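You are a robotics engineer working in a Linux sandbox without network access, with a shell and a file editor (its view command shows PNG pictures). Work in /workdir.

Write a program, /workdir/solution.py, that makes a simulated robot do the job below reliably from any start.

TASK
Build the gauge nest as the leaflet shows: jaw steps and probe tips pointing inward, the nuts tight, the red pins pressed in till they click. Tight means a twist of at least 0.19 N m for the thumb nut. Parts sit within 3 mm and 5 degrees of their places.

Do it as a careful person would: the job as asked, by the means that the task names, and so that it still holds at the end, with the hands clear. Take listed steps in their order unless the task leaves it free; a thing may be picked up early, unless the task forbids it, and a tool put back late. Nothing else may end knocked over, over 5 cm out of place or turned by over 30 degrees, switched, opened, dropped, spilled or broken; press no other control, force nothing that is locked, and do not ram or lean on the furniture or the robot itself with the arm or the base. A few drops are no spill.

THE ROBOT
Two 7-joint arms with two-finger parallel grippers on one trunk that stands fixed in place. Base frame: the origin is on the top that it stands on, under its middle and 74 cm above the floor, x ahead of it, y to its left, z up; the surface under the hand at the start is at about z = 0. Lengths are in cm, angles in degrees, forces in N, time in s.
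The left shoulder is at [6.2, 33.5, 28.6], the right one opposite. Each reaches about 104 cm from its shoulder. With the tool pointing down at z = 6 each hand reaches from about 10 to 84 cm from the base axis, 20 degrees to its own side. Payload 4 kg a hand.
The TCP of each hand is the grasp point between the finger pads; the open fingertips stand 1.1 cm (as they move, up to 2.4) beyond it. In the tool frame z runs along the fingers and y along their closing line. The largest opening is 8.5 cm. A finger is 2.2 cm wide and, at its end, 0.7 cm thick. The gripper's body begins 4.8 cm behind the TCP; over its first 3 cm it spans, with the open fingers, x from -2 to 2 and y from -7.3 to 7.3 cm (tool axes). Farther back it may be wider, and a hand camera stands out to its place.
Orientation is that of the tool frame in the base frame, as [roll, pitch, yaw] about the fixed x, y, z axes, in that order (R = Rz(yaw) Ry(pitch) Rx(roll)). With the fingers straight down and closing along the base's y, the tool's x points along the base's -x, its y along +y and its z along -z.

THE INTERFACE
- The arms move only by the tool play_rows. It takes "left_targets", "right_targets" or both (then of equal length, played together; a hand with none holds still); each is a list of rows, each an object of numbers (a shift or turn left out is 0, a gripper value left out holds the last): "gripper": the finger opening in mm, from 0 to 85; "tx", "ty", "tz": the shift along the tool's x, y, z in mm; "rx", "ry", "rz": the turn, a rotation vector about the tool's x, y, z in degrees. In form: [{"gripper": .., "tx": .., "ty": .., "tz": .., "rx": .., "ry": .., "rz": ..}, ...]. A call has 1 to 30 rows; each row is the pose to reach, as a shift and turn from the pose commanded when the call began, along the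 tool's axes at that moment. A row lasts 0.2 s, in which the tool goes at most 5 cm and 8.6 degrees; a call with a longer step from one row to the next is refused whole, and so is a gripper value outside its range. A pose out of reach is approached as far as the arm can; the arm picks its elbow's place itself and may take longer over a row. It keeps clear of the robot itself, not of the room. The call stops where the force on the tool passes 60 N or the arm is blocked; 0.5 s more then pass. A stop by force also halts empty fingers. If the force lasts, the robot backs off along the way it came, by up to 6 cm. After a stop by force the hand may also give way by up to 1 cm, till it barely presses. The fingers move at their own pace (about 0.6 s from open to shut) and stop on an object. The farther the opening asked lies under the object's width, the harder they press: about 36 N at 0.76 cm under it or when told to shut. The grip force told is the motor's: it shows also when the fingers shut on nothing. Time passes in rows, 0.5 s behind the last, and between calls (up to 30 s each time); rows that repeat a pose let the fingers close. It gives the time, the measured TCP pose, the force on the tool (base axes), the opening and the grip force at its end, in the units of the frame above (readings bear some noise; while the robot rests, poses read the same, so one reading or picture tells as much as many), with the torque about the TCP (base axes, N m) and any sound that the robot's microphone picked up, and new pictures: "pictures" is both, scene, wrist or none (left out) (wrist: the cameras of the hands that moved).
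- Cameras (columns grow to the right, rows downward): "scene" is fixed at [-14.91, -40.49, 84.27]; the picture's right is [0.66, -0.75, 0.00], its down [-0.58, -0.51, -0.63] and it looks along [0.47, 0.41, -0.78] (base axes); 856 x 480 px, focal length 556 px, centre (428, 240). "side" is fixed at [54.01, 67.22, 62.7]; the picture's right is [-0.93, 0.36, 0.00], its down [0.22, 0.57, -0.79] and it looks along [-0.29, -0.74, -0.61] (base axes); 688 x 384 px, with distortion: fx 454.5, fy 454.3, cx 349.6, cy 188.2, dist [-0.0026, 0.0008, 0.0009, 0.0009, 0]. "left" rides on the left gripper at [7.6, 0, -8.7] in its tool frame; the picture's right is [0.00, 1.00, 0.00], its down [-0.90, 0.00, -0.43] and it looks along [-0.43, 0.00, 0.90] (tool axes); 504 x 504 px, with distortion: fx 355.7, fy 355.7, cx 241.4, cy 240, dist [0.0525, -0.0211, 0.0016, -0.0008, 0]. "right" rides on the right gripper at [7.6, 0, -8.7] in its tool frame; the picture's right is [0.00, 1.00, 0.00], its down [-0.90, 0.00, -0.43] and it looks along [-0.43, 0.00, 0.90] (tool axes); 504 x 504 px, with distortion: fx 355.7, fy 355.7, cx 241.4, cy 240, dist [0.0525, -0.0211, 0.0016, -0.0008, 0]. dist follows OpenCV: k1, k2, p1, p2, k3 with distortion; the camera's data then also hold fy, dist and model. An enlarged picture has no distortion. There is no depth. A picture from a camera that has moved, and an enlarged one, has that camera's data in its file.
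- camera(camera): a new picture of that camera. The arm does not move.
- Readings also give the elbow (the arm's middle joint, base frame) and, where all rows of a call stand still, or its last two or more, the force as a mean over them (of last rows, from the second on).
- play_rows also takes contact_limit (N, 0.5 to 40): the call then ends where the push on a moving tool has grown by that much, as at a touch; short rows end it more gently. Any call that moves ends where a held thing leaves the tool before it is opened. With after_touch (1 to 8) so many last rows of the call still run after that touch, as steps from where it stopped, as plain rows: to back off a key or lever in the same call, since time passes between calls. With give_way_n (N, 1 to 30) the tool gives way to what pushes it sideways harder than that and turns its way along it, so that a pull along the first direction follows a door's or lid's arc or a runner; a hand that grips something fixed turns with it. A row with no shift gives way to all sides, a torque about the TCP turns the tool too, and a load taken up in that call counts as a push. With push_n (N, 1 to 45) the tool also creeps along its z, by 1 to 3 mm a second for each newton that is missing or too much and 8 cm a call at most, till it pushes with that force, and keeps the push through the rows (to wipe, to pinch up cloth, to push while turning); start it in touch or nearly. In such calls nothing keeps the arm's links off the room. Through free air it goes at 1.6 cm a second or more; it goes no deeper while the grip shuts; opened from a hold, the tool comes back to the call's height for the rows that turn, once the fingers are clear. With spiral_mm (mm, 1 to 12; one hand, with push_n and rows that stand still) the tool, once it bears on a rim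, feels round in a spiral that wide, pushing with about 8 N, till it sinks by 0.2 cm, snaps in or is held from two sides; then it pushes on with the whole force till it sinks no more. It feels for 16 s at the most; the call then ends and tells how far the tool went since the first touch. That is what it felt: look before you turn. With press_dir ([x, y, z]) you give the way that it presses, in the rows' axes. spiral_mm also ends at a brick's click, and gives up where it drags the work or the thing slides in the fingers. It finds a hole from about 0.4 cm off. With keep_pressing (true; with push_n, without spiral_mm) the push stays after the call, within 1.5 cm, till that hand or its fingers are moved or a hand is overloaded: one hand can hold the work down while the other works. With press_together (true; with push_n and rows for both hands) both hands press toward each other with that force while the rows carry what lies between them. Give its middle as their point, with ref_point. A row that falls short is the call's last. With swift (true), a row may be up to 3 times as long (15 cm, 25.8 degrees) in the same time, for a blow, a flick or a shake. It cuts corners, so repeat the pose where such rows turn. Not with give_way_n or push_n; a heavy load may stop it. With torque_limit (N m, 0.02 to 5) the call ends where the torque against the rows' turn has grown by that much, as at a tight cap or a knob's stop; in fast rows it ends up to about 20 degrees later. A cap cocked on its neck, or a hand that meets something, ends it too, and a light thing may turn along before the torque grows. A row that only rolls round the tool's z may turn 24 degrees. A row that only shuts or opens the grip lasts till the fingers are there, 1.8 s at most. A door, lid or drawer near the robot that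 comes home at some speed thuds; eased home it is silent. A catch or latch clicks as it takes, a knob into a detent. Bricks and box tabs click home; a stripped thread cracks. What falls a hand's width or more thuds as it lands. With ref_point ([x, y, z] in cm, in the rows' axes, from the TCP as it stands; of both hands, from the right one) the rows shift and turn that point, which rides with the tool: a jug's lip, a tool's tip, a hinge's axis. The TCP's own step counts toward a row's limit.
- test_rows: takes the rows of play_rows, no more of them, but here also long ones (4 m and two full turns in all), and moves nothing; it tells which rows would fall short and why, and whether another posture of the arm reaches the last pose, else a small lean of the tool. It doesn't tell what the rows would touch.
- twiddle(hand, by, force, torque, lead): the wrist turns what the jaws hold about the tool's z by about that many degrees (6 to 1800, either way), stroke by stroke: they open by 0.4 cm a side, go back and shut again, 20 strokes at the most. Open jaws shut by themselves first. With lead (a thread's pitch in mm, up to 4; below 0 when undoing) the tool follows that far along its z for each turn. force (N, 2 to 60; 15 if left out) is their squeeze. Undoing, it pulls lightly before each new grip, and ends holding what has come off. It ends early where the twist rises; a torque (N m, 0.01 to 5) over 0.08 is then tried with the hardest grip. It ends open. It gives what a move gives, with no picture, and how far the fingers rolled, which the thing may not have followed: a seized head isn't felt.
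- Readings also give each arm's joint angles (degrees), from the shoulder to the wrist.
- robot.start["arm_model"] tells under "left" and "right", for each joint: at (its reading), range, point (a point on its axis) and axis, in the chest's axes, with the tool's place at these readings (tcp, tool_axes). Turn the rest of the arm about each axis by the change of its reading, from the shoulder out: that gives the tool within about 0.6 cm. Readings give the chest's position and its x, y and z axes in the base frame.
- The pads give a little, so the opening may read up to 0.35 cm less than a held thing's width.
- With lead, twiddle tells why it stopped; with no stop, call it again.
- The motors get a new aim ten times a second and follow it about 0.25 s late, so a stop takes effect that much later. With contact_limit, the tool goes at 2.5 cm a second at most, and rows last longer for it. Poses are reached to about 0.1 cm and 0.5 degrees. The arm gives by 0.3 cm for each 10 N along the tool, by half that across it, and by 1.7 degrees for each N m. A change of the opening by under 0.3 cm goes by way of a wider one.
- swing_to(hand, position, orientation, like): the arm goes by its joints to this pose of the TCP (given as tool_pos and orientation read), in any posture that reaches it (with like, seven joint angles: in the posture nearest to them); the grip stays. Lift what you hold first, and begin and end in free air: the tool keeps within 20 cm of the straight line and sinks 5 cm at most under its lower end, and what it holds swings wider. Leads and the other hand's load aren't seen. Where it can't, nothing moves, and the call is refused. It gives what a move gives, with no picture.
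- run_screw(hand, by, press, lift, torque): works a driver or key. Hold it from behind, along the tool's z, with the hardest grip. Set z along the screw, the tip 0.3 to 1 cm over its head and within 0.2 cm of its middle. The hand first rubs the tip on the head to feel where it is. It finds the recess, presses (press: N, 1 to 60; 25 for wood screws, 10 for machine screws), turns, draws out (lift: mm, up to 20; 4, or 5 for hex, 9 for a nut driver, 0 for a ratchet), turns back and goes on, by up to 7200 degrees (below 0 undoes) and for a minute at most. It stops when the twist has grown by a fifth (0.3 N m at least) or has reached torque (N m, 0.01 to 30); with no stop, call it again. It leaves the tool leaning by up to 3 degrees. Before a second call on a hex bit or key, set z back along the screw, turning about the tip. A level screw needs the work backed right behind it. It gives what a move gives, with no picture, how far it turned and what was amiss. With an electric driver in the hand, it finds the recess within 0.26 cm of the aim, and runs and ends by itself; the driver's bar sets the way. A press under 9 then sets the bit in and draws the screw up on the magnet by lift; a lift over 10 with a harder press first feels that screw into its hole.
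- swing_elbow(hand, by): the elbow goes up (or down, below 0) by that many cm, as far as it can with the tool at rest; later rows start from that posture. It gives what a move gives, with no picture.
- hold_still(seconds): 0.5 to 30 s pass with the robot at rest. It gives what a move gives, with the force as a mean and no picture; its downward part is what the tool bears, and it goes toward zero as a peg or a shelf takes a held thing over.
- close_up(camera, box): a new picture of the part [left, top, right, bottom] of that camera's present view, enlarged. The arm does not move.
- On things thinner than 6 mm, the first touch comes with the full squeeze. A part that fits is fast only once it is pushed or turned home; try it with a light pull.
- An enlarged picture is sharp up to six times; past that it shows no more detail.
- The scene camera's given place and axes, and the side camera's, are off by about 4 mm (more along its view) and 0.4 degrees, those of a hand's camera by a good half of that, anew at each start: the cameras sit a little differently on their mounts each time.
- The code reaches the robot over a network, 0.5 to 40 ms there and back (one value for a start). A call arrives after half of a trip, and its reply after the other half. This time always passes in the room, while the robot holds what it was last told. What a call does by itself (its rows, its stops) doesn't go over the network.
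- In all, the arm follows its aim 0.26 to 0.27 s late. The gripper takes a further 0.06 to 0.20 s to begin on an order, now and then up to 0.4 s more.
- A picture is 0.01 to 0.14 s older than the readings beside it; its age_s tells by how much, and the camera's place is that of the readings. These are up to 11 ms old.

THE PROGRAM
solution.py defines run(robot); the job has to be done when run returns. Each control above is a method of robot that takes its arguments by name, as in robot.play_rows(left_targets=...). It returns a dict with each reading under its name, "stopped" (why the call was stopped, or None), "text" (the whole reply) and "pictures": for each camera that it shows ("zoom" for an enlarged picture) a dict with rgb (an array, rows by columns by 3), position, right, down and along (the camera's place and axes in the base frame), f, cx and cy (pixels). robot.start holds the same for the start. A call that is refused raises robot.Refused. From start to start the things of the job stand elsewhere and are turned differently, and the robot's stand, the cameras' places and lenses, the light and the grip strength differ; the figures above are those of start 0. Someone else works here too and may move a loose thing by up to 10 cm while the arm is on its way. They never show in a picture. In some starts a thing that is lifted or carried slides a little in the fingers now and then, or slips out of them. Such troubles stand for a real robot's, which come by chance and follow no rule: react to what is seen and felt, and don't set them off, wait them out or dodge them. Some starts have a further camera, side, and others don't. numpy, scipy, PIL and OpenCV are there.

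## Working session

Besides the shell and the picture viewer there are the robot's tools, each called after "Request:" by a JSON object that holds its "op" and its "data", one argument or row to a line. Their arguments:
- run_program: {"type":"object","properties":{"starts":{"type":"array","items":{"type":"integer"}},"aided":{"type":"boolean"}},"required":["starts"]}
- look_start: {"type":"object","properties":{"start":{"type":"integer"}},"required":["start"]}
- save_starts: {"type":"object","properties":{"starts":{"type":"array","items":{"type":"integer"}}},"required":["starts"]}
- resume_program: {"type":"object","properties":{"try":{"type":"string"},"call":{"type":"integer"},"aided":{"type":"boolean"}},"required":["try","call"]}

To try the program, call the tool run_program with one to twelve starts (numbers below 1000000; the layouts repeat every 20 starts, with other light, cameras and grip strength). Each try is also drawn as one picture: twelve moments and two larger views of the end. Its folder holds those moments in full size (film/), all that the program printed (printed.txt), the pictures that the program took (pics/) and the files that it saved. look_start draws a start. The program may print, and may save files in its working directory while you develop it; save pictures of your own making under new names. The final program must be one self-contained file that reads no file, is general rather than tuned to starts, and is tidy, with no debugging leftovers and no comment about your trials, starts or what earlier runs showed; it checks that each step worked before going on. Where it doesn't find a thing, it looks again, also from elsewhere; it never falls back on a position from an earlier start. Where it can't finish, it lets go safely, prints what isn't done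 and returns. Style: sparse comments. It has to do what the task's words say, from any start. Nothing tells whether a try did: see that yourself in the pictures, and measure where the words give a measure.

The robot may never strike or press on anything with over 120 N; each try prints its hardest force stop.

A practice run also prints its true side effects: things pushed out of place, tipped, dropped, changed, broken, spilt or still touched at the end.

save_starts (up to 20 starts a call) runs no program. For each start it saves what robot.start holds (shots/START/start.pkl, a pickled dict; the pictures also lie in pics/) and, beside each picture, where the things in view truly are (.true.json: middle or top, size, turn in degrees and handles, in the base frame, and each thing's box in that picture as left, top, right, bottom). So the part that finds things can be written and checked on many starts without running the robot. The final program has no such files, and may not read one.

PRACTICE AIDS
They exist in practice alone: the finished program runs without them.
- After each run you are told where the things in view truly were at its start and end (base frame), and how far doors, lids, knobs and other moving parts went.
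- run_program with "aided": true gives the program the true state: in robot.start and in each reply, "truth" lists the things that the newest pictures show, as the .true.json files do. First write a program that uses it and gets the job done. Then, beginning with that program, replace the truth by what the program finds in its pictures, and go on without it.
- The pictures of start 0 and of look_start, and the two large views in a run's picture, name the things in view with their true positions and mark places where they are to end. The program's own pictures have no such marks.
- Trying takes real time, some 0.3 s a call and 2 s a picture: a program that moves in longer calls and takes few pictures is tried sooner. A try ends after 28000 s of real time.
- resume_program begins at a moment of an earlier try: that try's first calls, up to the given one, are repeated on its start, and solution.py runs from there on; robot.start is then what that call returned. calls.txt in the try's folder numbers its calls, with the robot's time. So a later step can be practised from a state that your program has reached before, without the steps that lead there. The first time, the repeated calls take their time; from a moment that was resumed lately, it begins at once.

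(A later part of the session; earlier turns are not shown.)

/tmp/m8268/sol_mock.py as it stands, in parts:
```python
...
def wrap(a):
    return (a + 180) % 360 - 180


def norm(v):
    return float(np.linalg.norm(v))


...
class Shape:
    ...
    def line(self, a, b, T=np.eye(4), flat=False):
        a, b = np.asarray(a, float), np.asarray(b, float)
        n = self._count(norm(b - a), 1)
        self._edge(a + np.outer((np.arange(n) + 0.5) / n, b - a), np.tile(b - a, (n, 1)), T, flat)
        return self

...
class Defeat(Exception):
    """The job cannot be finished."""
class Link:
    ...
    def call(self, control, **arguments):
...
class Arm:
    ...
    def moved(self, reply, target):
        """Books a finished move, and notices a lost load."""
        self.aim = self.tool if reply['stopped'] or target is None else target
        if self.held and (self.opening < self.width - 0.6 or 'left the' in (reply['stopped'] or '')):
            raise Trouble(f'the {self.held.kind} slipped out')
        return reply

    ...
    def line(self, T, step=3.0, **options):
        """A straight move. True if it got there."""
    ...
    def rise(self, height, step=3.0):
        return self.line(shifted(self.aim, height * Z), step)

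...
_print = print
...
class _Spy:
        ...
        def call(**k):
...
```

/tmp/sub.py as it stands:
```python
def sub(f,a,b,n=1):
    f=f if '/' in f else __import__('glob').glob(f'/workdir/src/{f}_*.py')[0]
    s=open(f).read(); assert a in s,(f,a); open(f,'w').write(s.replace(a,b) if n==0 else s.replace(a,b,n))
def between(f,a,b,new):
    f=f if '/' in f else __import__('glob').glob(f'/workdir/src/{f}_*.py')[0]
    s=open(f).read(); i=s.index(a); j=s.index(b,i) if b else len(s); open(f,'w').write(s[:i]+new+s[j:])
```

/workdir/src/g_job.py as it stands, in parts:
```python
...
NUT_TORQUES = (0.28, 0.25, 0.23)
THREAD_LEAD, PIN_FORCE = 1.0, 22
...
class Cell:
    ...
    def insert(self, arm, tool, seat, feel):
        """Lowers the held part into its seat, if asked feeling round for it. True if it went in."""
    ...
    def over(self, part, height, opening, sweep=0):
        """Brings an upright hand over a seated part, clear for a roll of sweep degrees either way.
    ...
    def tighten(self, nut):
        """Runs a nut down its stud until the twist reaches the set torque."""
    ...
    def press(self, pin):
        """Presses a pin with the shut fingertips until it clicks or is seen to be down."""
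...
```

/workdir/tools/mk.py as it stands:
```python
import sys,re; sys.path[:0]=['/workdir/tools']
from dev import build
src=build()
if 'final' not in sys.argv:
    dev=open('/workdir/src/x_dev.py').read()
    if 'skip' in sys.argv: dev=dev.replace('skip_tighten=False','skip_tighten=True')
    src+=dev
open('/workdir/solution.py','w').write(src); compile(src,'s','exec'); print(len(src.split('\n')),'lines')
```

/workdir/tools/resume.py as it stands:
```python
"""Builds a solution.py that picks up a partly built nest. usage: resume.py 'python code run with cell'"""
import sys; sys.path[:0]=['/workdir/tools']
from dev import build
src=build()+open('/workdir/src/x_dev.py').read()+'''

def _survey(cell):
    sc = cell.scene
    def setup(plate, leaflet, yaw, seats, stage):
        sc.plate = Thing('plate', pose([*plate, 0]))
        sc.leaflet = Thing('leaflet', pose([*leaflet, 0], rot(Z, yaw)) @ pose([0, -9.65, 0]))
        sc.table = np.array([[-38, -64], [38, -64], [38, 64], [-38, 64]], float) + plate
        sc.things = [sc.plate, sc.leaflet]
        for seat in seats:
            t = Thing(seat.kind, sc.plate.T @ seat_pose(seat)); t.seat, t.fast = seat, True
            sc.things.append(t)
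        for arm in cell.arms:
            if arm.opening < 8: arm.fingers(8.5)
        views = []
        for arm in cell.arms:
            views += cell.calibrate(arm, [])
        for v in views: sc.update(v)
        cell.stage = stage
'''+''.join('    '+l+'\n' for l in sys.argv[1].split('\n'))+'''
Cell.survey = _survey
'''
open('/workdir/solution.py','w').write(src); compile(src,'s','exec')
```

```bash
cd /workdir; export OMP_NUM_THREADS=1 OPENBLAS_NUM_THREADS=1; cat > tools/twist2.txt <<'E'
def entry(arm,part):
    t=cell.link.robot.close_up(camera=arm.name,box=[0,0,504,504]).get("truth",[])
    return [x for x in t if "nut" in x["name"] and norm(np.array(x["centre"])-part.middle)<2][0]
nuts=[t for t in sc.things if t.kind=="nut" and t.seat]
plans=[[(-100,None)]+[(360,q) for q in (.06,.1,.14,.19,.19,.24,.28,.28,.35,.45)],[(360,q) for q in (.19,.19,.28,.28,.28,.35,.45,.6,.9)],[(-100,None)]+[(360,q) for q in (.28,.28,.28,.28,.35,.35)]]
for part,plan in zip(nuts,plans):
    arm,T=cell.over(part,1.2,3.6,80); arm.line(T,.5,contact_limit=8); e=entry(arm,part); y=e["yaw"]; tot=0; out=[]
    if part is nuts[0]: _print(e)
    for by,q in plan:
        r=arm.moved(cell.link.call("twiddle",hand=arm.name,by=by,force=15 if q else 50,lead=1.0 if q else -1.0,**({"torque":q} if q else {})),None)
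        y2=entry(arm,part)["yaw"]; tot+=wrap(y-y2); y=y2
        note=" ".join(l for l in r["text"].split("\n") if l.startswith(("fingers","strokes","stopped","heard")))
        _print(arm.name,by,q,"nut at %.0f"%tot,note.replace("the twist at the wrist ","")[:130])
    _print(); arm.rise(8)
raise Defeat("test over")
E
python tools/resume.py "setup([33,3],[62.2,5.1],-89,SEATS,'done')
$(cat tools/twist2.txt)"
```

```text
(no output)
```

Request:
{"op": "resume_program", "data": {
  "try": "023_start410",
  "call": 381,
  "aided": true
}}

```text
start 410: the program ran to its end; ended at 1746 s after 90 calls; force stops 0; side effects: none; picture: runs/027_start410/film.png
truly, at the start (base frame, cm): centring cone middle [48.0, -24.5, 2.6], turned -133.0 degrees; stepped jaw middle [47.3, -5.1, 0.9], turned 56.0 degrees; gauge probe middle [39.3, 9.7, 2.0], turned 124.0 degrees; stepped jaw middle [25.8, -18.9, 0.9], turned -168.0 degrees; gauge probe middle [47.7, 19.3, 0.8], turned -71.0 degrees; stepped jaw middle [15.3, -30.5, 0.9], turned 79.0 degrees; gauge probe middle [45.9, 30.8, 0.8], turned -113.0 degrees; thumb nut middle [46.3, -13.7, 0.9], turned -62.0 degrees; locking pin middle [26.6, -30.1, 1.5], turned 69.0 degrees; thumb nut middle [5.2, -10.5, 0.9], turned -39.0 degrees; locking pin middle [35.7, -36.9, 1.5], turned -30.0 degrees; thumb nut middle [31.3, -28.2, 0.9], turned -154.0 degrees; locking pin middle [22.0, -11.1, 1.5], turned 33.0 degrees; leaflet middle [62.2, 5.1, 13.3], turned -89.0 degrees; pin stand middle [40.5, -21.5, 1.3], turned -90.0 degrees; probe rest middle [37.2, 26.9, 1.3], turned -91.0 degrees
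truly, at the end (base frame, cm): centring cone middle [33.0, 3.0, 3.8], turned -56.0 degrees; stepped jaw middle [35.7, 7.6, 2.1], turned 60.0 degrees; gauge probe middle [28.7, 10.5, 3.5], turned 120.0 degrees; stepped jaw middle [27.6, 3.0, 2.1], turned -180.0 degrees; gauge probe middle [41.5, 3.0, 3.5], turned 0.0 degrees; stepped jaw middle [35.7, -1.7, 2.1], turned -60.0 degrees; gauge probe middle [28.7, -4.4, 3.5], turned -120.0 degrees; thumb nut middle [36.2, -2.5, 3.8], turned -68.0 degrees; locking pin middle [44.1, 4.3, 4.4], turned 111.0 degrees; thumb nut middle [36.2, 8.5, 3.8], turned 23.0 degrees; locking pin middle [26.4, 12.0, 4.3], turned -33.0 degrees; thumb nut middle [26.6, 3.0, 3.8], turned 153.0 degrees; locking pin middle [28.6, -7.2, 4.3], turned 1.0 degrees; probe rest middle [37.2, 26.9, 1.3], turned -91.0 degrees
[2.5, 2.4, 1.7], 'yaw': 31.0, 'tilt': 0, 'foot_top_z': [3.0, 4.7]}
left -100 None nut at -105 fingers rolled: -100.0 strokes: 3
left 360 0.06 nut at -26 fingers rolled: 72.0 strokes: 3 stopped: rose to the torque asked for
left 360 0.1 nut at -25 fingers rolled: 2.0 strokes: 2 stopped: rose to the torque asked for
left 360 0.14 nut at -18 fingers rolled: 1.0 strokes: 2 stopped: rose to the torque asked for
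left 360 0.19 nut at -11 fingers rolled: 1.0 strokes: 2 stopped: rose to the torque asked for
left 360 0.19 nut at -7 fingers rolled: 1.0 strokes: 2 stopped: rose to the torque asked for
left 360 0.24 nut at -4 fingers rolled: 1.0 strokes: 2 stopped: rose to the torque asked for
left 360 0.28 nut at 1 fingers rolled: 2.0 strokes: 2 stopped: rose to the torque asked for
left 360 0.28 nut at 4 fingers rolled: 1.0 strokes: 2 stopped: rose to the torque asked for
left 360 0.35 nut at 6 fingers rolled: 138.0 strokes: 4 stopped: rose to the torque asked for
left 360 0.45 nut at 8 fingers rolled: 360.0 strokes: 5

left 360 0.19 nut at 2 fingers rolled: 11.0 strokes: 2 stopped: rose to the torque asked for
left 360 0.19 nut at 5 fingers rolled: 1.0 strokes: 2 stopped: rose to the torque asked for
left 360 0.28 nut at 5 fingers rolled: 1.0 strokes: 2 stopped: rose to the torque asked for
left 360 0.28 nut at 6 fingers rolled: 1.0 strokes: 2 stopped: rose to the torque asked for
left 360 0.28 nut at 6 fingers rolled: 1.0 strokes: 2 stopped: rose to the torque asked for
left 360 0.35 nut at 6 fingers rolled: 1.0 strokes: 2 stopped: rose to the torque asked for
left 360 0.45 nut at 8 fingers rolled: 96.0 strokes: 4 stopped: rose to the torque asked for
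left 360 0.6 nut at 10 fingers rolled: 360.0 strokes: 7
left 360 0.9 nut at 10 fingers rolled: 145.0 strokes: 2 stopped: the grip shut on nothing

right -100 None nut at -108 fingers rolled: -100.0 strokes: 3
right 360 0.28 nut at 2 fingers rolled: 118.0 strokes: 3 stopped: rose to the torque asked for
right 360 0.28 nut at 6 fingers rolled: 1.0 strokes: 2 stopped: rose to the torque asked for
right 360 0.28 nut at 7 fingers rolled: 1.0 strokes: 2 stopped: rose to the torque asked for
right 360 0.28 nut at 8 fingers rolled: 60.0 strokes: 3 stopped: rose to the torque asked for
right 360 0.35 nut at 8 fingers rolled: 54.0 strokes: 2 stopped: rose to the torque asked for
right 360 0.35 nut at 9 fingers rolled: 1.0 strokes: 2 stopped: rose to the torque asked for

Stopped: test over
The gauge nest is built.
troubles: {}
```

```bash
cd /workdir && python tools/mk.py final && cmp solution.py tools/final_023.py && echo same && wc -l solution.py && grep -n "def tighten" -A75 src/g_job.py
```

```text
1991 lines
same
1990 solution.py
344:    def tighten(self, nut):
345-        """Runs a nut down its stud until the twist reaches the set torque."""
346-        arm, T = self.over(nut, 1.2, 3.6, 80)
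347-        if arm.line(T, 0.5, contact_limit=8):
348-            for force in (15, 15, 15, 30):
349-                reply = self.link.call('twiddle', hand=arm.name, by=1800, force=force, lead=THREAD_LEAD,
350-                                       torque=NUT_TORQUES[nut.setbacks - 1])
351-                nut.fast = 'rose to the torque' in arm.moved(reply, None)['text']
352-                if nut.fast:
353-                    break
354-        return arm
355-
356-    def press(self, pin):
357-        """Presses a pin with the shut fingertips until it clicks or is seen to be down."""
358-        arm, T = self.over(pin, 3.0, 0)
359-        self.link.clicked = False
360-        arm.line(T, 0.3, contact_limit=5)
361-        arm.push(PIN_FORCE + 8)
362-        pin.fast = self.link.clicked or arm.tool[2, 3] < T[2, 3] + 0.08
363-        return arm
364-
365-    def fasten(self, part):
366-        part.setbacks += 1
367-        if part.setbacks > 3:
368-            raise Defeat(f'the {part.kind} does not come fast')
369-        arm = self.tighten(part) if part.kind == 'nut' else self.press(part)
370-        arm.rise(2, 0.7)
371-        arm.rise(6)
372-        self.confirm(arm, part)
373-
374-    def confirm(self, arm, part):
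375-        """Checks by eye, if need be from a second side, that a part sits in its seat."""
376-        views = []
377-        for _ in range(2):
378-            arm = self.visit(part.middle, 20) if views else arm
379-            views.append(self.look_at(arm, part))
380-            height = self.scene.height_in_seat(part, arm.nest, views)
381-            if height is not None and height < (0.25 if part.fast else SETTLED[part.kind] + 0.2):
382-                return
383-        if height is not None and part.kind in ('nut', 'pin'):
384-            part.fast = False
385-        else:
386-            part.seat, part.fast = None, False
387-            self.scene.examine(part, views[-1])
388-        raise Trouble(f'the {part.kind} is not down in its seat')
389-
390-    def verify(self):
391-        """Looks over the nest, and closer at any part that does not show well. Jaws are left out once under nuts."""
392-        arm = self.visit(self.scene.plate.middle, 24)
393-        view = self.look(arm, self.scene.plate.middle, PLATE_RADIUS + 1)
394-        for part in [t for t in self.scene.things if t.seat and (t.kind != 'jaw' or self.stage == 'jaw')]:
395-            height = self.scene.height_in_seat(part, arm.nest, [view])
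396-            if height is None or height > 0.25:
397-                self.confirm(self.visit(part.middle, 20), part)
398-
399-    # ------------------------------------------------------------ the order of work
400-
401-    def undone(self):
402-        done = [t.seat for t in self.scene.things if t.fast]
403-        return [seat for seat in SEATS if seat not in done]
404-
405-    def in_the_way(self, part):
406-        seats = [Thing(s.kind, self.scene.plate.T @ seat_pose(s)) for s in self.scene.open_seats()]
407-        return least(gaps(apply(part.T, part.shape.points), 1.0, seats)) < 1.0
408-
409-    def advance(self):
410-        """Moves one part out of the way of the work or toward its seat."""
411-        seats = [seat for seat in self.undone() if seat.kind == self.stage]
412-        if not self.scene.loose(self.stage):
413-            return self.comb(self.stage)
414-        blocking = [t for t in self.scene.loose() if self.in_the_way(t)]
415-        busy = min(self.arms, key=lambda a: a.parked)
416-        part = min(blocking + self.scene.loose(self.stage), key=lambda t: 30 * t.setbacks - 100 * (t in blocking)
417-                   - 50 * (t.kind != self.stage) - 20 * t.score + norm(t.middle - busy.shoulder) / 3)
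418-        seats = seats if part.kind == self.stage else []
419-        part.setbacks += 1
```

```bash
cd /workdir && ls && ls tries 2>/dev/null | tail -30; cat tools/twist2.txt; cat tools/resume.py
```

```text
pics
runs
shots
solution.py
src
src_013
src_015
src_017
src_019
src_023
start0
tools
v
def entry(arm,part):
    t=cell.link.robot.close_up(camera=arm.name,box=[0,0,504,504]).get("truth",[])
    return [x for x in t if "nut" in x["name"] and norm(np.array(x["centre"])-part.middle)<2][0]
nuts=[t for t in sc.things if t.kind=="nut" and t.seat]
plans=[[(-100,None)]+[(360,q) for q in (.06,.1,.14,.19,.19,.24,.28,.28,.35,.45)],[(360,q) for q in (.19,.19,.28,.28,.28,.35,.45,.6,.9)],[(-100,None)]+[(360,q) for q in (.28,.28,.28,.28,.35,.35)]]
for part,plan in zip(nuts,plans):
    arm,T=cell.over(part,1.2,3.6,80); arm.line(T,.5,contact_limit=8); e=entry(arm,part); y=e["yaw"]; tot=0; out=[]
    if part is nuts[0]: _print(e)
    for by,q in plan:
        r=arm.moved(cell.link.call("twiddle",hand=arm.name,by=by,force=15 if q else 50,lead=1.0 if q else -1.0,**({"torque":q} if q else {})),None)
        y2=entry(arm,part)["yaw"]; tot+=wrap(y-y2); y=y2
        note=" ".join(l for l in r["text"].split("\n") if l.startswith(("fingers","strokes","stopped","heard")))
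        _print(arm.name,by,q,"nut at %.0f"%tot,note.replace("the twist at the wrist ","")[:130])
    _print(); arm.rise(8)
raise Defeat("test over")
"""Builds a solution.py that picks up a partly built nest. usage: resume.py 'python code run with cell'"""
import sys; sys.path[:0]=['/workdir/tools']
from dev import build
src=build()+open('/workdir/src/x_dev.py').read()+'''

def _survey(cell):
    sc = cell.scene
    def setup(plate, leaflet, yaw, seats, stage):
        sc.plate = Thing('plate', pose([*plate, 0]))
        sc.leaflet = Thing('leaflet', pose([*leaflet, 0], rot(Z, yaw)) @ pose([0, -9.65, 0]))
        sc.table = np.array([[-38, -64], [38, -64], [38, 64], [-38, 64]], float) + plate
        sc.things = [sc.plate, sc.leaflet]
        for seat in seats:
            t = Thing(seat.kind, sc.plate.T @ seat_pose(seat)); t.seat, t.fast = seat, True
            sc.things.append(t)
        for arm in cell.arms:
            if arm.opening < 8: arm.fingers(8.5)
        views = []
        for arm in cell.arms:
            views += cell.calibrate(arm, [])
        for v in views: sc.update(v)
        cell.stage = stage
'''+''.join('    '+l+'\n' for l in sys.argv[1].split('\n'))+'''
Cell.survey = _survey
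'''
open('/workdir/solution.py','w').write(src); compile(src,'s','exec')
```

```bash
cd /workdir && cat src/g_job.py && grep -n "NUT_TORQUES\|THREAD_LEAD" -r src
```

```text
# ---------------------------------------------------------------- the job

# Twists in N m for the first and for later tries, in case the pads skid on the nut.
NUT_TORQUES = (0.28, 0.25, 0.23)
THREAD_LEAD, PIN_FORCE = 1.0, 22
MOST_STEPS, MOST_FAILURES = 130, 40
# Tool position, roll and tilt of the first look round.
SURVEY = dict(left=[((36, 42, 30), 0, 10), ((34, 12, 30), -60, 10), ((22, 4, 28), 0, 5)],
              right=[((40, -16, 32), 0, 15), ((24, -8, 28), 0, -8), ((34, -34, 30), 20, 0)])


class Cell:
    def __init__(self, robot):
        self.link = Link(robot)
        self.arms = self.left, self.right = Arm(self.link, 'left'), Arm(self.link, 'right')
        self.scene = Scene()
        self.planner = Planner(self.scene, self.arms)
        self.stage, self.doubts, self.failures = None, [], 0

    # ------------------------------------------------------------ moving and looking

    def go(self, arm, T):
        """Takes an arm through free air to a pose, with the other arm out of the way."""
        other = self.arms[arm is self.left]
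        if T is not arm.home and not other.parked:
            self.go(other, other.home)
        way = self.planner.route(arm, T)
        if way is None and arm.aim[2, 3] < 20 and arm.rise(8):
            way = self.planner.route(arm, T)
        if way is None:
            self.planner.tried.append(T)
            raise Trouble(f'no free way for the {arm.name} arm')
        for P in way:
            arm.swing(P)

    def look(self, arm, point=None, radius=0.0):
        """The whole view of a hand's camera, or an enlarged part of it around a point."""
        box = [0, 0, 504, 504]
        if point is not None:
            q = apply(inv(arm.tool), point) - LENS
            depth = max(q @ SIGHT, 5)
            half = np.clip(355.7 * radius / depth, 50, 252)
            uv = [241.4, 240] + 355.7 * np.array([q[1], q @ np.cross(SIGHT, Y)]) / depth
            u, v = np.clip(uv, half, 504 - half)
            box = [float(b) for b in (u - half, v - half, u + half, v + half)]
        picture = self.link.call('close_up', camera=arm.name, box=box)['pictures']['zoom']
        view = View(picture, arm, [self.planner.mast] + self.left.body() + self.right.body())
        view.render(self.scene.things)
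        return view

    def look_at(self, arm, part):
        return self.look(arm, part.middle, part.size + 1.3)

    def visit(self, point, distance):
        """Points a camera at a place, from a side not used there before. Returns its arm."""
        for arm in sorted(self.arms, key=lambda a: 15 * a.parked + abs(norm((point - a.shoulder)[:2]) - 40)):
            T = self.planner.vantage(arm, point, distance)
            if T is not None:
                self.go(arm, T)
                self.planner.tried.append(T)
                if arm.opening < 8:
                    arm.fingers(8.5)
                return arm
        raise Trouble('a place cannot be looked at')

    def survey(self):
        views, self.scene.things, self.scene.table = [], [], None
        for arm in self.arms[::-1]:
            arm.line(shifted(arm.aim, [min(0, 42 - arm.aim[0, 3]), 0, max(0, 31 - arm.aim[2, 3])]))
            arm.unwind()
        with contextlib.suppress(Trouble):
            self.go(self.right, self.right.home)
        if not self.right.parked:
            self.go(self.left, self.left.home)
        for arm in self.arms:
            for p, roll, tilt in SURVEY[arm.name]:
                with contextlib.suppress(Trouble):
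                    self.go(arm, arm.facing(p + self.failures % 4 * Z, roll + self.failures % 3 * 10, tilt))
                    views.append(self.look(arm))
        if not self.scene.lay_out(views):
            raise Trouble('the base plate is not in sight')
        for arm in self.arms[::-1]:
            views += self.calibrate(arm, [v for v in views if v.arm is arm])
        self.scene.place_leaflet(views)
        for view in views:
            self.scene.update(view)
        self.stage = PARTS[0]

    def calibrate(self, arm, earlier):
        """Fits the plate's pose and the camera's true mount to views of the plate from all sides."""
        plate, views, arm.mount = self.scene.plate, [], np.eye(4)
        for roll, distance in ((-125, 21), (-45, 27), (35, 21), (125, 25)):
            T = self.planner.vantage(arm, plate.T[:3, 3], distance + self.failures % 4, (roll, roll - 20, roll + 20))
            if T is not None:
                with contextlib.suppress(Trouble):
                    self.go(arm, T)
                    views.append(self.look(arm))
        for spans in ((0.8, 0.6, 0.4, 0.3), (0.2, 0.15, 0.1, 0.1)):
            for view in earlier + views:
                view.render(self.scene.things)
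            plate.T = fit(plate, plate.T, earlier + views, (1, 1, 0.005, 0.02, 0.02, 3), spans, arm=arm)
        if len(views) < 2 or np.median([v.judge(plate, plate.T)[1] for v in views]) < GOOD:
            raise Trouble(f'the {arm.name} camera does not make out the plate')
        arm.nest = plate.T
        return views

    def search(self, kind, points):
        """Looks at the points in turn until one more part of the kind shows."""
        known = len(self.scene.of_kind(kind))
        for point in points:
            with contextlib.suppress(Trouble):
                view = self.look(self.visit(point * [1, 1, 0], 26))
                if kind == self.stage:
                    self.scene.adopt(view, kind)
                self.scene.update(view, kind)
            if len(self.scene.of_kind(kind)) > known:
                return True
        return False

    def comb(self, kind):
        """Searches the whole table, nearest to the last sighting first."""
        plate = self.scene.plate.middle
        start = self.scene.last_seen.get(kind, plate)
        grid = [np.array([x, y, 0.0]) for x in (8, 24, 40, 56) for y in range(-54, 60, 18)] + [plate, plate]
        grid = sorted((p for p in grid if self.scene.on_table(p, 2)), key=lambda p: norm(p - start))
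        if not self.search(kind, [start, start] + grid):
            self.failures += MOST_FAILURES // 4
            raise Trouble(f'no loose {kind} is to be seen')

    def inspect(self, arm, part):
        """Takes a wide and a close look at a loose part. False if it is not lying there after all."""
        self.scene.update(self.look(arm))
        if part not in self.scene.things:
            return False
        view = self.look_at(arm, part)
        if part.kind == self.stage:
            self.scene.adopt(view, part.kind)
        return part in self.scene.things and self.scene.examine(part, view)

    # ------------------------------------------------------------ taking a part

    def approach(self, part, seats, grasp):
        """Brings a hand over the part and measures it there. None if that changed the plan."""
        for _ in range(3):
            arm, tool = grasp.arm, grasp.tool
            try:
                self.go(arm, grasp.hover)
            except Trouble:
                self.planner.tried.append(tool)
                raise
            if arm.opening < 5:
                arm.fingers(6)
            if not self.inspect(arm, part):
                return None
            grasp = self.planner.grasp(part, seats, [arm])
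            if grasp is None or close(grasp.tool, tool, 2.5, 35):
                return grasp
        return None

    def pick(self, part, grasp):
        """Takes up a part. False if it has moved away meanwhile."""
        arm, tool, before = grasp.arm, grasp.tool, part.T
        arm.fingers(grasp.opening)
        there = arm.line(shifted(tool, 2.3 * Z))
        if there and (self.scene.follow(part, self.look_at(arm, part)) is False
                      or norm(part.middle - apply(before, part.centre)) > 0.8):
            arm.rise(6)
            return False
        tool = nearest(part.kind, part.T, before) @ inv(before) @ tool
        if there:
            arm.line(tool, 0.5, contact_limit=6)
        hold = inv(tool) @ part.T
        hold[[0, 2], 3] = (inv(arm.tool) @ part.T)[[0, 2], 3]
        if norm(arm.tool[:3, 3] - tool[:3, 3]) < 0.3:
            arm.fingers(0)
            if -0.4 < arm.opening - grasp.width < 0.25:
                self.scene.things.remove(part)
                arm.held, arm.hold, arm.width = part, hold, grasp.width
                if arm.line(shifted(arm.aim, 1.5 * Z), 0.5, contact_limit=14):
                    return arm.rise(5.5)
                arm.held = None
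                self.scene.things.append(part)
            arm.fingers(grasp.opening)
        self.planner.tried.append(tool)
        arm.rise(7)
        raise Trouble(f'the {part.kind} could not be taken')

    def measure_hold(self, arm):
        """Sees how the part sits between the pads. False if it cannot be made out."""
        part, tool = arm.held, arm.tool
        expected = tool @ arm.hold
        view = self.look(arm, apply(expected, part.centre), part.size + 1.5)
        T = in_hand(part, view, tool @ pose([0, 0, fingertip(arm.width) - 0.5]), expected)
        part.score = view.judge(part, T)[1]
        if part.score > GOOD:
            arm.hold = inv(tool) @ T
        return part.score > GOOD

    def free(self, part, seats):
        """Makes room round a part that cannot be taken: moves a neighbour away or pushes the part into the open."""
        if not self.inspect(self.visit(part.middle, 22), part):
            return
        if part.setbacks < 3 and self.planner.grasp(part, seats, self.arms):
            return
        P = apply(part.T, part.shape.points)
        for other in self.scene.loose():
            if other is not part and other.setbacks < 2 and least(gaps(P, 1.5, [other])) < 1.0:
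                grasp = self.planner.grasp(other, [], self.arms)
                if grasp:
                    other.setbacks += 1
                    return self.move(other, [], grasp)
        stroke = self.planner.shove(part)
        if stroke is None:
            raise Trouble(f'no way to take the {part.kind}')
        self.slide(part, *stroke)

    def slide(self, part, arm, tool, shift, on_top):
        """Moves a part over the table with the shut fingers, and finds it again."""
        self.planner.tried.append(tool)
        self.go(arm, shifted(tool, 6 * Z))
        arm.fingers(0)
        if on_top:
            arm.line(shifted(tool, -0.2 * Z), 0.25, contact_limit=2)
            arm.push(3, 12, shift)
        elif arm.line(tool, 0.5, contact_limit=5):
            arm.line(shifted(tool, shift), 0.4, contact_limit=6)
            arm.line(shifted(arm.aim, -0.3 * unit(shift)))
        part.T, part.views = shifted(part.T, (arm.tool[:3, 3] - tool[:3, 3]) * [1, 1, 0] / (1 + on_top)), []
        arm.rise(1.5, 0.3)
        arm.rise(6)
        self.scene.update(self.look(self.visit(part.middle, 24)))

    # ------------------------------------------------------------ putting a part down

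    def deliver(self, arm, seats):
        """Puts the held part into a seat, or down on the table if that cannot be done from this grip."""
        part, misses = arm.held, 0
        for attempt in range(8):
            goals = self.planner.goals(arm, part, seats if attempt < 5 else [])
            _, goal, seat = self.planner.placement(arm, part, arm.hold, arm.width, goals, arm.joints)
            if goal is None:
                break
            planned = goal @ inv(arm.hold)
            try:
                self.go(arm, shifted(planned, (ENTRY[part.kind] + 1.2 if seat else 3.0) * Z))
            except Trouble:
                if arm.opening < arm.width - 0.6:
                    raise
                self.planner.tried.append(planned)
                continue
            seen = self.measure_hold(arm)
            goal = nearest(part.kind, goal, arm.tool @ arm.hold)
            tool = goal @ inv(arm.hold)
            if seat and not seen:
                self.planner.tried.append(planned)
            elif close(tool, planned, 1.5, 12) and self.planner.crowding(arm, tool, arm.width, part, -0.15) < math.inf:
                if self.insert(arm, tool, seat, misses > 0) if seat else self.set_down(arm, tool):
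                    return self.release(arm, goal, seat)
                misses += 1
                if misses == 3:
                    self.doubts.append((part.kind, [goal[:3, 3]]))
        raise Trouble(f'no place for the {part.kind}')

    def set_down(self, arm, tool):
        self.planner.tried.append(tool)
        arm.held.moves += 1
        arm.line(shifted(tool, 0.5 * Z), 0.5, contact_limit=4)
        if norm(arm.tool[:3, 3] - tool[:3, 3]) > 0.8:
            arm.rise(4)
            return False
        arm.line(shifted(tool, -0.12 * Z), 0.06, contact_limit=2)
        return True

    def insert(self, arm, tool, seat, feel):
        """Lowers the held part into its seat, if asked feeling round for it. True if it went in."""
        entry, settled = ENTRY[seat.kind], SETTLED[seat.kind]

        def height():
            return arm.tool[2, 3] - tool[2, 3]

        def lower(to, step, force):
            return arm.line(shifted(arm.aim, (tool[2, 3] + to - arm.aim[2, 3]) * Z), step, contact_limit=force)

        above = shifted(tool, (entry + 0.25) * Z)
        arm.line(above)
        miss = (above[:3, 3] - arm.tool[:3, 3]) * [1, 1, 0]
        if norm(miss) > 0.1:
            arm.line(shifted(arm.aim, 0.4 * miss))
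        if lower(entry - 0.35, 0.1, 4):
            lower(settled - 0.5, 0.16, 6)
        if height() > settled and feel:
            arm.push(8, 2, spiral_mm=3)
            if settled < height() < entry - 0.3:
                lower(settled - 0.5, 0.16, 6)
        if height() < settled:
            return True
        arm.line(shifted(arm.aim, (entry + 1.0 - height()) * Z), 0.6)
        return False

    def release(self, arm, goal, seat):
        part, self.link.clicked = arm.held, False
        if seat and part.kind == 'pin':
            arm.push(PIN_FORCE)
        arm.held = None
        part.T, part.views, part.seat, part.setbacks = goal, [], seat, 0
        part.fast = self.link.clicked if part.kind == 'pin' else part.kind != 'nut'
        self.scene.things.append(part)
        arm.fingers(arm.width + 0.6)
        arm.rise(2, 0.7)
        arm.rise(6)
        if seat:
            self.confirm(arm, part)

    def move(self, part, seats, grasp):
        grasp = self.approach(part, seats, grasp)
        if grasp and self.pick(part, grasp):
            self.deliver(grasp.arm, seats)

    # ------------------------------------------------------------ making parts fast

    def over(self, part, height, opening, sweep=0):
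        """Brings an upright hand over a seated part, clear for a roll of sweep degrees either way.

        Returns the arm and the pose at which its fingertips are at the height above the part's seat.
        """
        found = []
        for arm, roll in itertools.product(self.arms, range(-150, 151, 15)):
            T = arm.facing(apply(arm.nest @ seat_pose(part.seat), (height + fingertip(opening)) * Z), roll, 0)
            poses = [T @ turn(Z, r) for r in range(-sweep, sweep + 1, 20)] + [shifted(T, 4 * Z)]
            cost = np.mean([self.planner.crowding(arm, P, opening, part) for P in poses])
            if cost < math.inf:
                cost += np.mean([strain(arm.solve(P)) for P in poses]) + travel(arm.solve(T), arm.joints)
                found.append((cost + self.planner.shunned(T), arm, T))
        if not found:
            raise Trouble(f'no room over the {part.kind}')
        _, arm, T = min(found, key=lambda f: f[0])
        self.planner.tried.append(T)
        self.go(arm, shifted(T, 4 * Z))
        arm.fingers(opening)
        return arm, T

    def tighten(self, nut):
        """Runs a nut down its stud until the twist reaches the set torque."""
        arm, T = self.over(nut, 1.2, 3.6, 80)
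        if arm.line(T, 0.5, contact_limit=8):
            for force in (15, 15, 15, 30):
                reply = self.link.call('twiddle', hand=arm.name, by=1800, force=force, lead=THREAD_LEAD,
                                       torque=NUT_TORQUES[nut.setbacks - 1])
                nut.fast = 'rose to the torque' in arm.moved(reply, None)['text']
                if nut.fast:
                    break
        return arm

    def press(self, pin):
        """Presses a pin with the shut fingertips until it clicks or is seen to be down."""
        arm, T = self.over(pin, 3.0, 0)
        self.link.clicked = False
        arm.line(T, 0.3, contact_limit=5)
        arm.push(PIN_FORCE + 8)
        pin.fast = self.link.clicked or arm.tool[2, 3] < T[2, 3] + 0.08
        return arm

    def fasten(self, part):
        part.setbacks += 1
        if part.setbacks > 3:
            raise Defeat(f'the {part.kind} does not come fast')
        arm = self.tighten(part) if part.kind == 'nut' else self.press(part)
        arm.rise(2, 0.7)
        arm.rise(6)
        self.confirm(arm, part)

    def confirm(self, arm, part):
        """Checks by eye, if need be from a second side, that a part sits in its seat."""
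        views = []
        for _ in range(2):
            arm = self.visit(part.middle, 20) if views else arm
            views.append(self.look_at(arm, part))
            height = self.scene.height_in_seat(part, arm.nest, views)
            if height is not None and height < (0.25 if part.fast else SETTLED[part.kind] + 0.2):
                return
        if height is not None and part.kind in ('nut', 'pin'):
            part.fast = False
        else:
            part.seat, part.fast = None, False
            self.scene.examine(part, views[-1])
        raise Trouble(f'the {part.kind} is not down in its seat')

    def verify(self):
        """Looks over the nest, and closer at any part that does not show well. Jaws are left out once under nuts."""
        arm = self.visit(self.scene.plate.middle, 24)
        view = self.look(arm, self.scene.plate.middle, PLATE_RADIUS + 1)
        for part in [t for t in self.scene.things if t.seat and (t.kind != 'jaw' or self.stage == 'jaw')]:
            height = self.scene.height_in_seat(part, arm.nest, [view])
            if height is None or height > 0.25:
                self.confirm(self.visit(part.middle, 20), part)

    # ------------------------------------------------------------ the order of work

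    def undone(self):
        done = [t.seat for t in self.scene.things if t.fast]
        return [seat for seat in SEATS if seat not in done]

    def in_the_way(self, part):
        seats = [Thing(s.kind, self.scene.plate.T @ seat_pose(s)) for s in self.scene.open_seats()]
        return least(gaps(apply(part.T, part.shape.points), 1.0, seats)) < 1.0

    def advance(self):
        """Moves one part out of the way of the work or toward its seat."""
        seats = [seat for seat in self.undone() if seat.kind == self.stage]
        if not self.scene.loose(self.stage):
            return self.comb(self.stage)
        blocking = [t for t in self.scene.loose() if self.in_the_way(t)]
        busy = min(self.arms, key=lambda a: a.parked)
        part = min(blocking + self.scene.loose(self.stage), key=lambda t: 30 * t.setbacks - 100 * (t in blocking)
                   - 50 * (t.kind != self.stage) - 20 * t.score + norm(t.middle - busy.shoulder) / 3)
        seats = seats if part.kind == self.stage else []
        part.setbacks += 1
        grasp = part.setbacks % 4 and self.planner.grasp(part, seats, self.arms)
        if grasp:
            self.move(part, seats, grasp)
        else:
            self.free(part, seats)

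    def step(self):
        """Does what is due next. True when nothing is left."""
        unfastened = [t for t in self.scene.things if t.seat and not t.fast]
        due = next((seat.kind for seat in self.undone()), 'done')
        if self.stage is None:
            self.survey()
        elif self.doubts:
            self.search(*self.doubts.pop())
        elif unfastened:
            self.fasten(unfastened[0])
        elif due != self.stage:
            self.verify()
            self.stage = due
        else:
            self.advance()
        return self.stage == 'done'

    def let_go(self):
        """Sets down whatever the hands still hold and lifts them clear."""
        for arm in self.arms:
            if arm.held:
                part, site, arm.held = arm.held, arm.tool[:3, 3], None
                self.scene.last_seen[part.kind] = midway = (site + part.middle) / 2
                self.doubts.append((part.kind, [site, midway, part.middle, self.scene.plate.middle]))
                if arm.opening > arm.width - 0.4:
                    arm.line(shifted(arm.aim, -min(arm.aim[2, 3], 15) * Z), 0.5, contact_limit=4)
                arm.fingers(arm.opening + 0.8)
            if arm.aim[2, 3] < 11:
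                arm.rise(11 - arm.aim[2, 3])

    def build(self):
        for _ in range(MOST_STEPS):
            try:
                self.let_go()
                if self.step():
                    return
            except (Trouble, ValueError, IndexError) as trouble:  # A blank picture leaves a fit nothing to work on.
                print(f'Trying again: {trouble}')
                self.failures += 1
            if self.failures >= MOST_FAILURES:
                break
        raise Defeat('too many steps went wrong')

    def withdraw(self):
        self.let_go()
        for arm in sorted(self.arms, key=lambda a: a.parked):
            if not arm.parked:
                self.go(arm, arm.home)


def run(robot):
    cell = Cell(robot)
    try:
        cell.build()
    except Defeat as reason:
        print(f'Stopped: {reason}')
    with contextlib.suppress(Trouble):
        cell.withdraw()
    undone = ', '.join(f'{seat.kind} {seat.index + 1}' for seat in cell.undone())
    print(f'Not done: {undone}' if undone else 'The gauge nest is built.')
src/g_job.py:6:NUT_TORQUES = (0.28, 0.25, 0.23)
src/g_job.py:7:THREAD_LEAD, PIN_FORCE = 1.0, 22
src/g_job.py:349:                reply = self.link.call('twiddle', hand=arm.name, by=1800, force=force, lead=THREAD_LEAD,
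src/g_job.py:350:                                       torque=NUT_TORQUES[nut.setbacks - 1])
```

```bash
cd /workdir && ls runs | tail -30; ls runs/023_start410; grep -n twiddle runs/023_start*/calls.txt | head -50
```

```text
018_start40
021_start201
021_start209
021_start220
021_start255
021_start260
021_start302
021_start303
021_start306
021_start307
021_start312
021_start313
021_start40
022_start201
023_start404
023_start405
023_start408
023_start410
023_start411
023_start414
023_start416
023_start417
023_start418
023_start419
023_start421
023_start429
024_start410
025_start410
026_start410
027_start410
calls.txt
film
film.png
pics
printed.txt
solution.py
runs/023_start404/calls.txt:200:200 448.7 s twiddle
runs/023_start404/calls.txt:201:201 520.1 s twiddle
runs/023_start404/calls.txt:202:202 568.7 s twiddle
runs/023_start404/calls.txt:229:229 666.9 s twiddle
runs/023_start404/calls.txt:230:230 736.8 s twiddle
runs/023_start404/calls.txt:231:231 776.8 s twiddle
runs/023_start404/calls.txt:262:262 898.1 s twiddle
runs/023_start404/calls.txt:263:263 970.1 s twiddle
runs/023_start404/calls.txt:264:264 1018.5 s twiddle
runs/023_start405/calls.txt:186:186 441.3 s twiddle
runs/023_start405/calls.txt:187:187 513.3 s twiddle
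runs/023_start405/calls.txt:188:188 561.8 s twiddle
runs/023_start405/calls.txt:216:216 664.4 s twiddle
runs/023_start405/calls.txt:217:217 736.1 s twiddle
runs/023_start405/calls.txt:218:218 785.0 s twiddle
runs/023_start405/calls.txt:247:247 897.6 s twiddle
runs/023_start405/calls.txt:248:248 969.7 s twiddle
runs/023_start405/calls.txt:249:249 1018.3 s twiddle
runs/023_start408/calls.txt:175:175 412.4 s twiddle
runs/023_start408/calls.txt:176:176 484.1 s twiddle
runs/023_start408/calls.txt:177:177 534.5 s twiddle
runs/023_start408/calls.txt:207:207 647.6 s twiddle
runs/023_start408/calls.txt:208:208 719.9 s twiddle
runs/023_start408/calls.txt:209:209 761.4 s twiddle
runs/023_start408/calls.txt:236:236 860.2 s twiddle
runs/023_start408/calls.txt:237:237 931.7 s twiddle
runs/023_start408/calls.txt:238:238 982.4 s twiddle
runs/023_start410/calls.txt:173:173 419.1 s twiddle
runs/023_start410/calls.txt:174:174 491.1 s twiddle
runs/023_start410/calls.txt:175:175 531.0 s twiddle
runs/023_start410/calls.txt:202:202 630.8 s twiddle
runs/023_start410/calls.txt:203:203 702.8 s twiddle
runs/023_start410/calls.txt:204:204 742.8 s twiddle
runs/023_start410/calls.txt:231:231 843.9 s twiddle
runs/023_start410/calls.txt:232:232 915.8 s twiddle
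runs/023_start410/calls.txt:233:233 965.1 s twiddle
runs/023_start411/calls.txt:205:205 522.9 s twiddle
runs/023_start411/calls.txt:206:206 594.6 s twiddle
runs/023_start411/calls.txt:207:207 636.4 s twiddle
runs/023_start411/calls.txt:236:236 745.7 s twiddle
runs/023_start411/calls.txt:237:237 817.1 s twiddle
runs/023_start411/calls.txt:238:238 856.9 s twiddle
runs/023_start411/calls.txt:267:267 968.2 s twiddle
runs/023_start411/calls.txt:268:268 1039.9 s twiddle
runs/023_start411/calls.txt:269:269 1080.8 s twiddle
runs/023_start414/calls.txt:181:181 430.5 s twiddle
runs/023_start414/calls.txt:182:182 501.9 s twiddle
runs/023_start414/calls.txt:183:183 541.5 s twiddle
runs/023_start414/calls.txt:211:211 643.0 s twiddle
runs/023_start414/calls.txt:212:212 715.0 s twiddle
```

```bash
cd /workdir && cat runs/027_start410/printed.txt | cut -c1-220; echo; cat runs/026_start410/printed.txt | cut -c1-260 | head -40; cat tools/sub.py
```

```text
{'name': 'thumb nut', 'centre': [36.2, 8.5, 3.8], 'size': [2.5, 2.4, 1.7], 'yaw': 31.0, 'tilt': 0, 'foot_top_z': [3.0, 4.7]}
left -100 None nut at -105 fingers rolled: -100.0 strokes: 3
left 360 0.06 nut at -26 fingers rolled: 72.0 strokes: 3 stopped: rose to the torque asked for
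left 360 0.1 nut at -25 fingers rolled: 2.0 strokes: 2 stopped: rose to the torque asked for
left 360 0.14 nut at -18 fingers rolled: 1.0 strokes: 2 stopped: rose to the torque asked for
left 360 0.19 nut at -11 fingers rolled: 1.0 strokes: 2 stopped: rose to the torque asked for
left 360 0.19 nut at -7 fingers rolled: 1.0 strokes: 2 stopped: rose to the torque asked for
left 360 0.24 nut at -4 fingers rolled: 1.0 strokes: 2 stopped: rose to the torque asked for
left 360 0.28 nut at 1 fingers rolled: 2.0 strokes: 2 stopped: rose to the torque asked for
left 360 0.28 nut at 4 fingers rolled: 1.0 strokes: 2 stopped: rose to the torque asked for
left 360 0.35 nut at 6 fingers rolled: 138.0 strokes: 4 stopped: rose to the torque asked for
left 360 0.45 nut at 8 fingers rolled: 360.0 strokes: 5

left 360 0.19 nut at 2 fingers rolled: 11.0 strokes: 2 stopped: rose to the torque asked for
left 360 0.19 nut at 5 fingers rolled: 1.0 strokes: 2 stopped: rose to the torque asked for
left 360 0.28 nut at 5 fingers rolled: 1.0 strokes: 2 stopped: rose to the torque asked for
left 360 0.28 nut at 6 fingers rolled: 1.0 strokes: 2 stopped: rose to the torque asked for
left 360 0.28 nut at 6 fingers rolled: 1.0 strokes: 2 stopped: rose to the torque asked for
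left 360 0.35 nut at 6 fingers rolled: 1.0 strokes: 2 stopped: rose to the torque asked for
left 360 0.45 nut at 8 fingers rolled: 96.0 strokes: 4 stopped: rose to the torque asked for
left 360 0.6 nut at 10 fingers rolled: 360.0 strokes: 7
left 360 0.9 nut at 10 fingers rolled: 145.0 strokes: 2 stopped: the grip shut on nothing

right -100 None nut at -108 fingers rolled: -100.0 strokes: 3
right 360 0.28 nut at 2 fingers rolled: 118.0 strokes: 3 stopped: rose to the torque asked for
right 360 0.28 nut at 6 fingers rolled: 1.0 strokes: 2 stopped: rose to the torque asked for
right 360 0.28 nut at 7 fingers rolled: 1.0 strokes: 2 stopped: rose to the torque asked for
right 360 0.28 nut at 8 fingers rolled: 60.0 strokes: 3 stopped: rose to the torque asked for
right 360 0.35 nut at 8 fingers rolled: 54.0 strokes: 2 stopped: rose to the torque asked for
right 360 0.35 nut at 9 fingers rolled: 1.0 strokes: 2 stopped: rose to the torque asked for

Stopped: test over
The gauge nest is built.
troubles: {}

nut [36.2,8.6,3.9] left m0 0.00 roll:twist/nut 0:0.09/0 1:0.08/0 2:0.18/1 4:0.18/2 6:0.16/3 7:0.19/4 9:0.29/5 10:0.18/5 12:0.17/6 13:0.14/6 15:0.19/7 16:0.12/7 18:0.16/7 19:0.19/7 21:0.17/8 22:0.13/8
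nut [26.6,3.0,3.9] left m0 0.01 roll:twist/nut -0:0.11/0 1:0.17/1 2:0.14/1 4:0.09/2 6:0.15/2 7:0.13/3 8:0.13/3 10:0.09/3 12:0.08/4 13:0.15/4 15:0.08/4 16:0.13/4 18:0.09/4 19:0.05/4 21:-0.01/4 22:-0.04/4
nut [36.2,-2.6,3.9] left m0 0.01 roll:twist/nut 0:-0.03/0 2:-0.11/0 3:-0.10/-1 4:0.02/-1 6:0.08/-1 7:0.09/0 9:0.12/0 10:0.14/1 11:0.20/2 13:0.21/4 14:0.17/5 16:0.20/6 17:0.18/7 19:0.15/8 20:0.16/8 22:0.19/9
Stopped: test over
The gauge nest is built.
troubles: {}
def sub(f,a,b,n=1):
    f=f if '/' in f else __import__('glob').glob(f'/workdir/src/{f}_*.py')[0]
    s=open(f).read(); assert a in s,(f,a); open(f,'w').write(s.replace(a,b) if n==0 else s.replace(a,b,n))
def between(f,a,b,new):
    f=f if '/' in f else __import__('glob').glob(f'/workdir/src/{f}_*.py')[0]
    s=open(f).read(); i=s.index(a); j=s.index(b,i) if b else len(s); open(f,'w').write(s[:i]+new+s[j:])
```

```bash
cd /workdir && export OMP_NUM_THREADS=1 OPENBLAS_NUM_THREADS=1 && python - <<'E'
import sys; sys.path.insert(0,'tools')
from sub import *
sub('g',"NUT_TORQUES = (0.28, 0.25, 0.23)\n","NUT_TORQUES = (0.28, 0.25, 0.23)\nSNUG_TORQUES = (0.3, 0.33)\n")
between('g',"    def tighten(self, nut):","    def press(self, pin):",'''    def tighten(self, nut):
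        """Runs a nut down its stud until the twist reaches the set torque, then snugs it up."""
        def twist(by, force, torque):
            reply = self.link.call('twiddle', hand=arm.name, by=by, force=force, lead=THREAD_LEAD, torque=torque)
            return 'rose to the torque' in arm.moved(reply, None)['text']

        arm, T = self.over(nut, 1.2, 3.6, 80)
        if arm.line(T, 0.5, contact_limit=8):
            nut.fast = any(twist(1800, force, NUT_TORQUES[nut.setbacks - 1]) for force in (15, 15, 15, 30))
        if nut.fast:
            for torque in SNUG_TORQUES:
                twist(60, 15, torque)
        return arm

''')
E
grep -n "twiddle" -A25 tools/mock.py | head -60; python tools/mk.py final; timeout 550 python tools/mock.py 3 2>&1 | tail -5
```

```text
32:    def twiddle(s,**k): return dict(s.r,text='rose to the torque')
33-    def play_rows(s,**k):
34-        h='left' if 'left_targets' in k else 'right'; a=s.cell.left if h=='left' else s.cell.right; r=k[h+'_targets'][-1]
35-        if 'gripper' in r: s.r=dict(s.r); s.r[h+'_gripper_width']=max(r['gripper']/10,s.want if r['gripper']==0 else 0)
36-        if 'push_n' in k: return dict(s.r,text='snap')
37-        v=np.array([r.get(n,0) for n in('tx','ty','tz','rx','ry','rz')],float)
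38-        if k.get('contact_limit')==6 and a.held and k[h+'_targets'][0].get('tz',0)<2: v[:3]*=1-2.5/max(norm(v[:3]),2.5)
39-        return s.put(h,a.aim@nudge(np.r_[v[:3]/10,np.radians(v[3:])]))
40-def dry(n,echo=False,edit=None):
41-    f=Fake(n); S._log.clear(); S._state['echo']=echo; c=Cell(S._Spy(f)); f.cell=c
42-    p=plate_of(n); sc=c.scene
43-    def lay(views):
44-        sc.plate=Thing('plate',pose([p[0],p[1],0],rot(Z,p[2]))); sc.things=[sc.plate]+things_of(n); sc.leaflet=sc.of_kind('leaflet')[0]; edit and edit(sc); sc.table=np.array([[-38,-64],[38,-64],[38,64],[-38,64]],float)+p[:2]; return True
45-    class V:
46-        def __init__(s,arm): s.arm=arm
47-        def render(s,t): pass
48-        def judge(s,*a): return 1,1,1
49-    sc.lay_out=lay; sc.update=lambda v,*a:None; sc.examine=lambda *a:True; sc.follow=lambda *a:True
50-    c.look=lambda arm,*a,**k:V(arm); S.fit=lambda thing,T,*a,**k:T
51-    sc.place_leaflet=lambda v:None; sc.adopt=lambda *a:None; sc.height_in_seat=lambda *a:0.
52-    pk=c.pick
53-    def pick(part,g): f.want=g.width; return pk(part,g)
54-    c.pick=pick
55-    t=time.process_time()
56-    try: c.build(); c.withdraw()
57-    except (Trouble,Defeat) as e: S._print('FATAL',e)
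1994 lines
3 open 0 free 0 picks 14 troubles 0 sim 405 cpu 34
```

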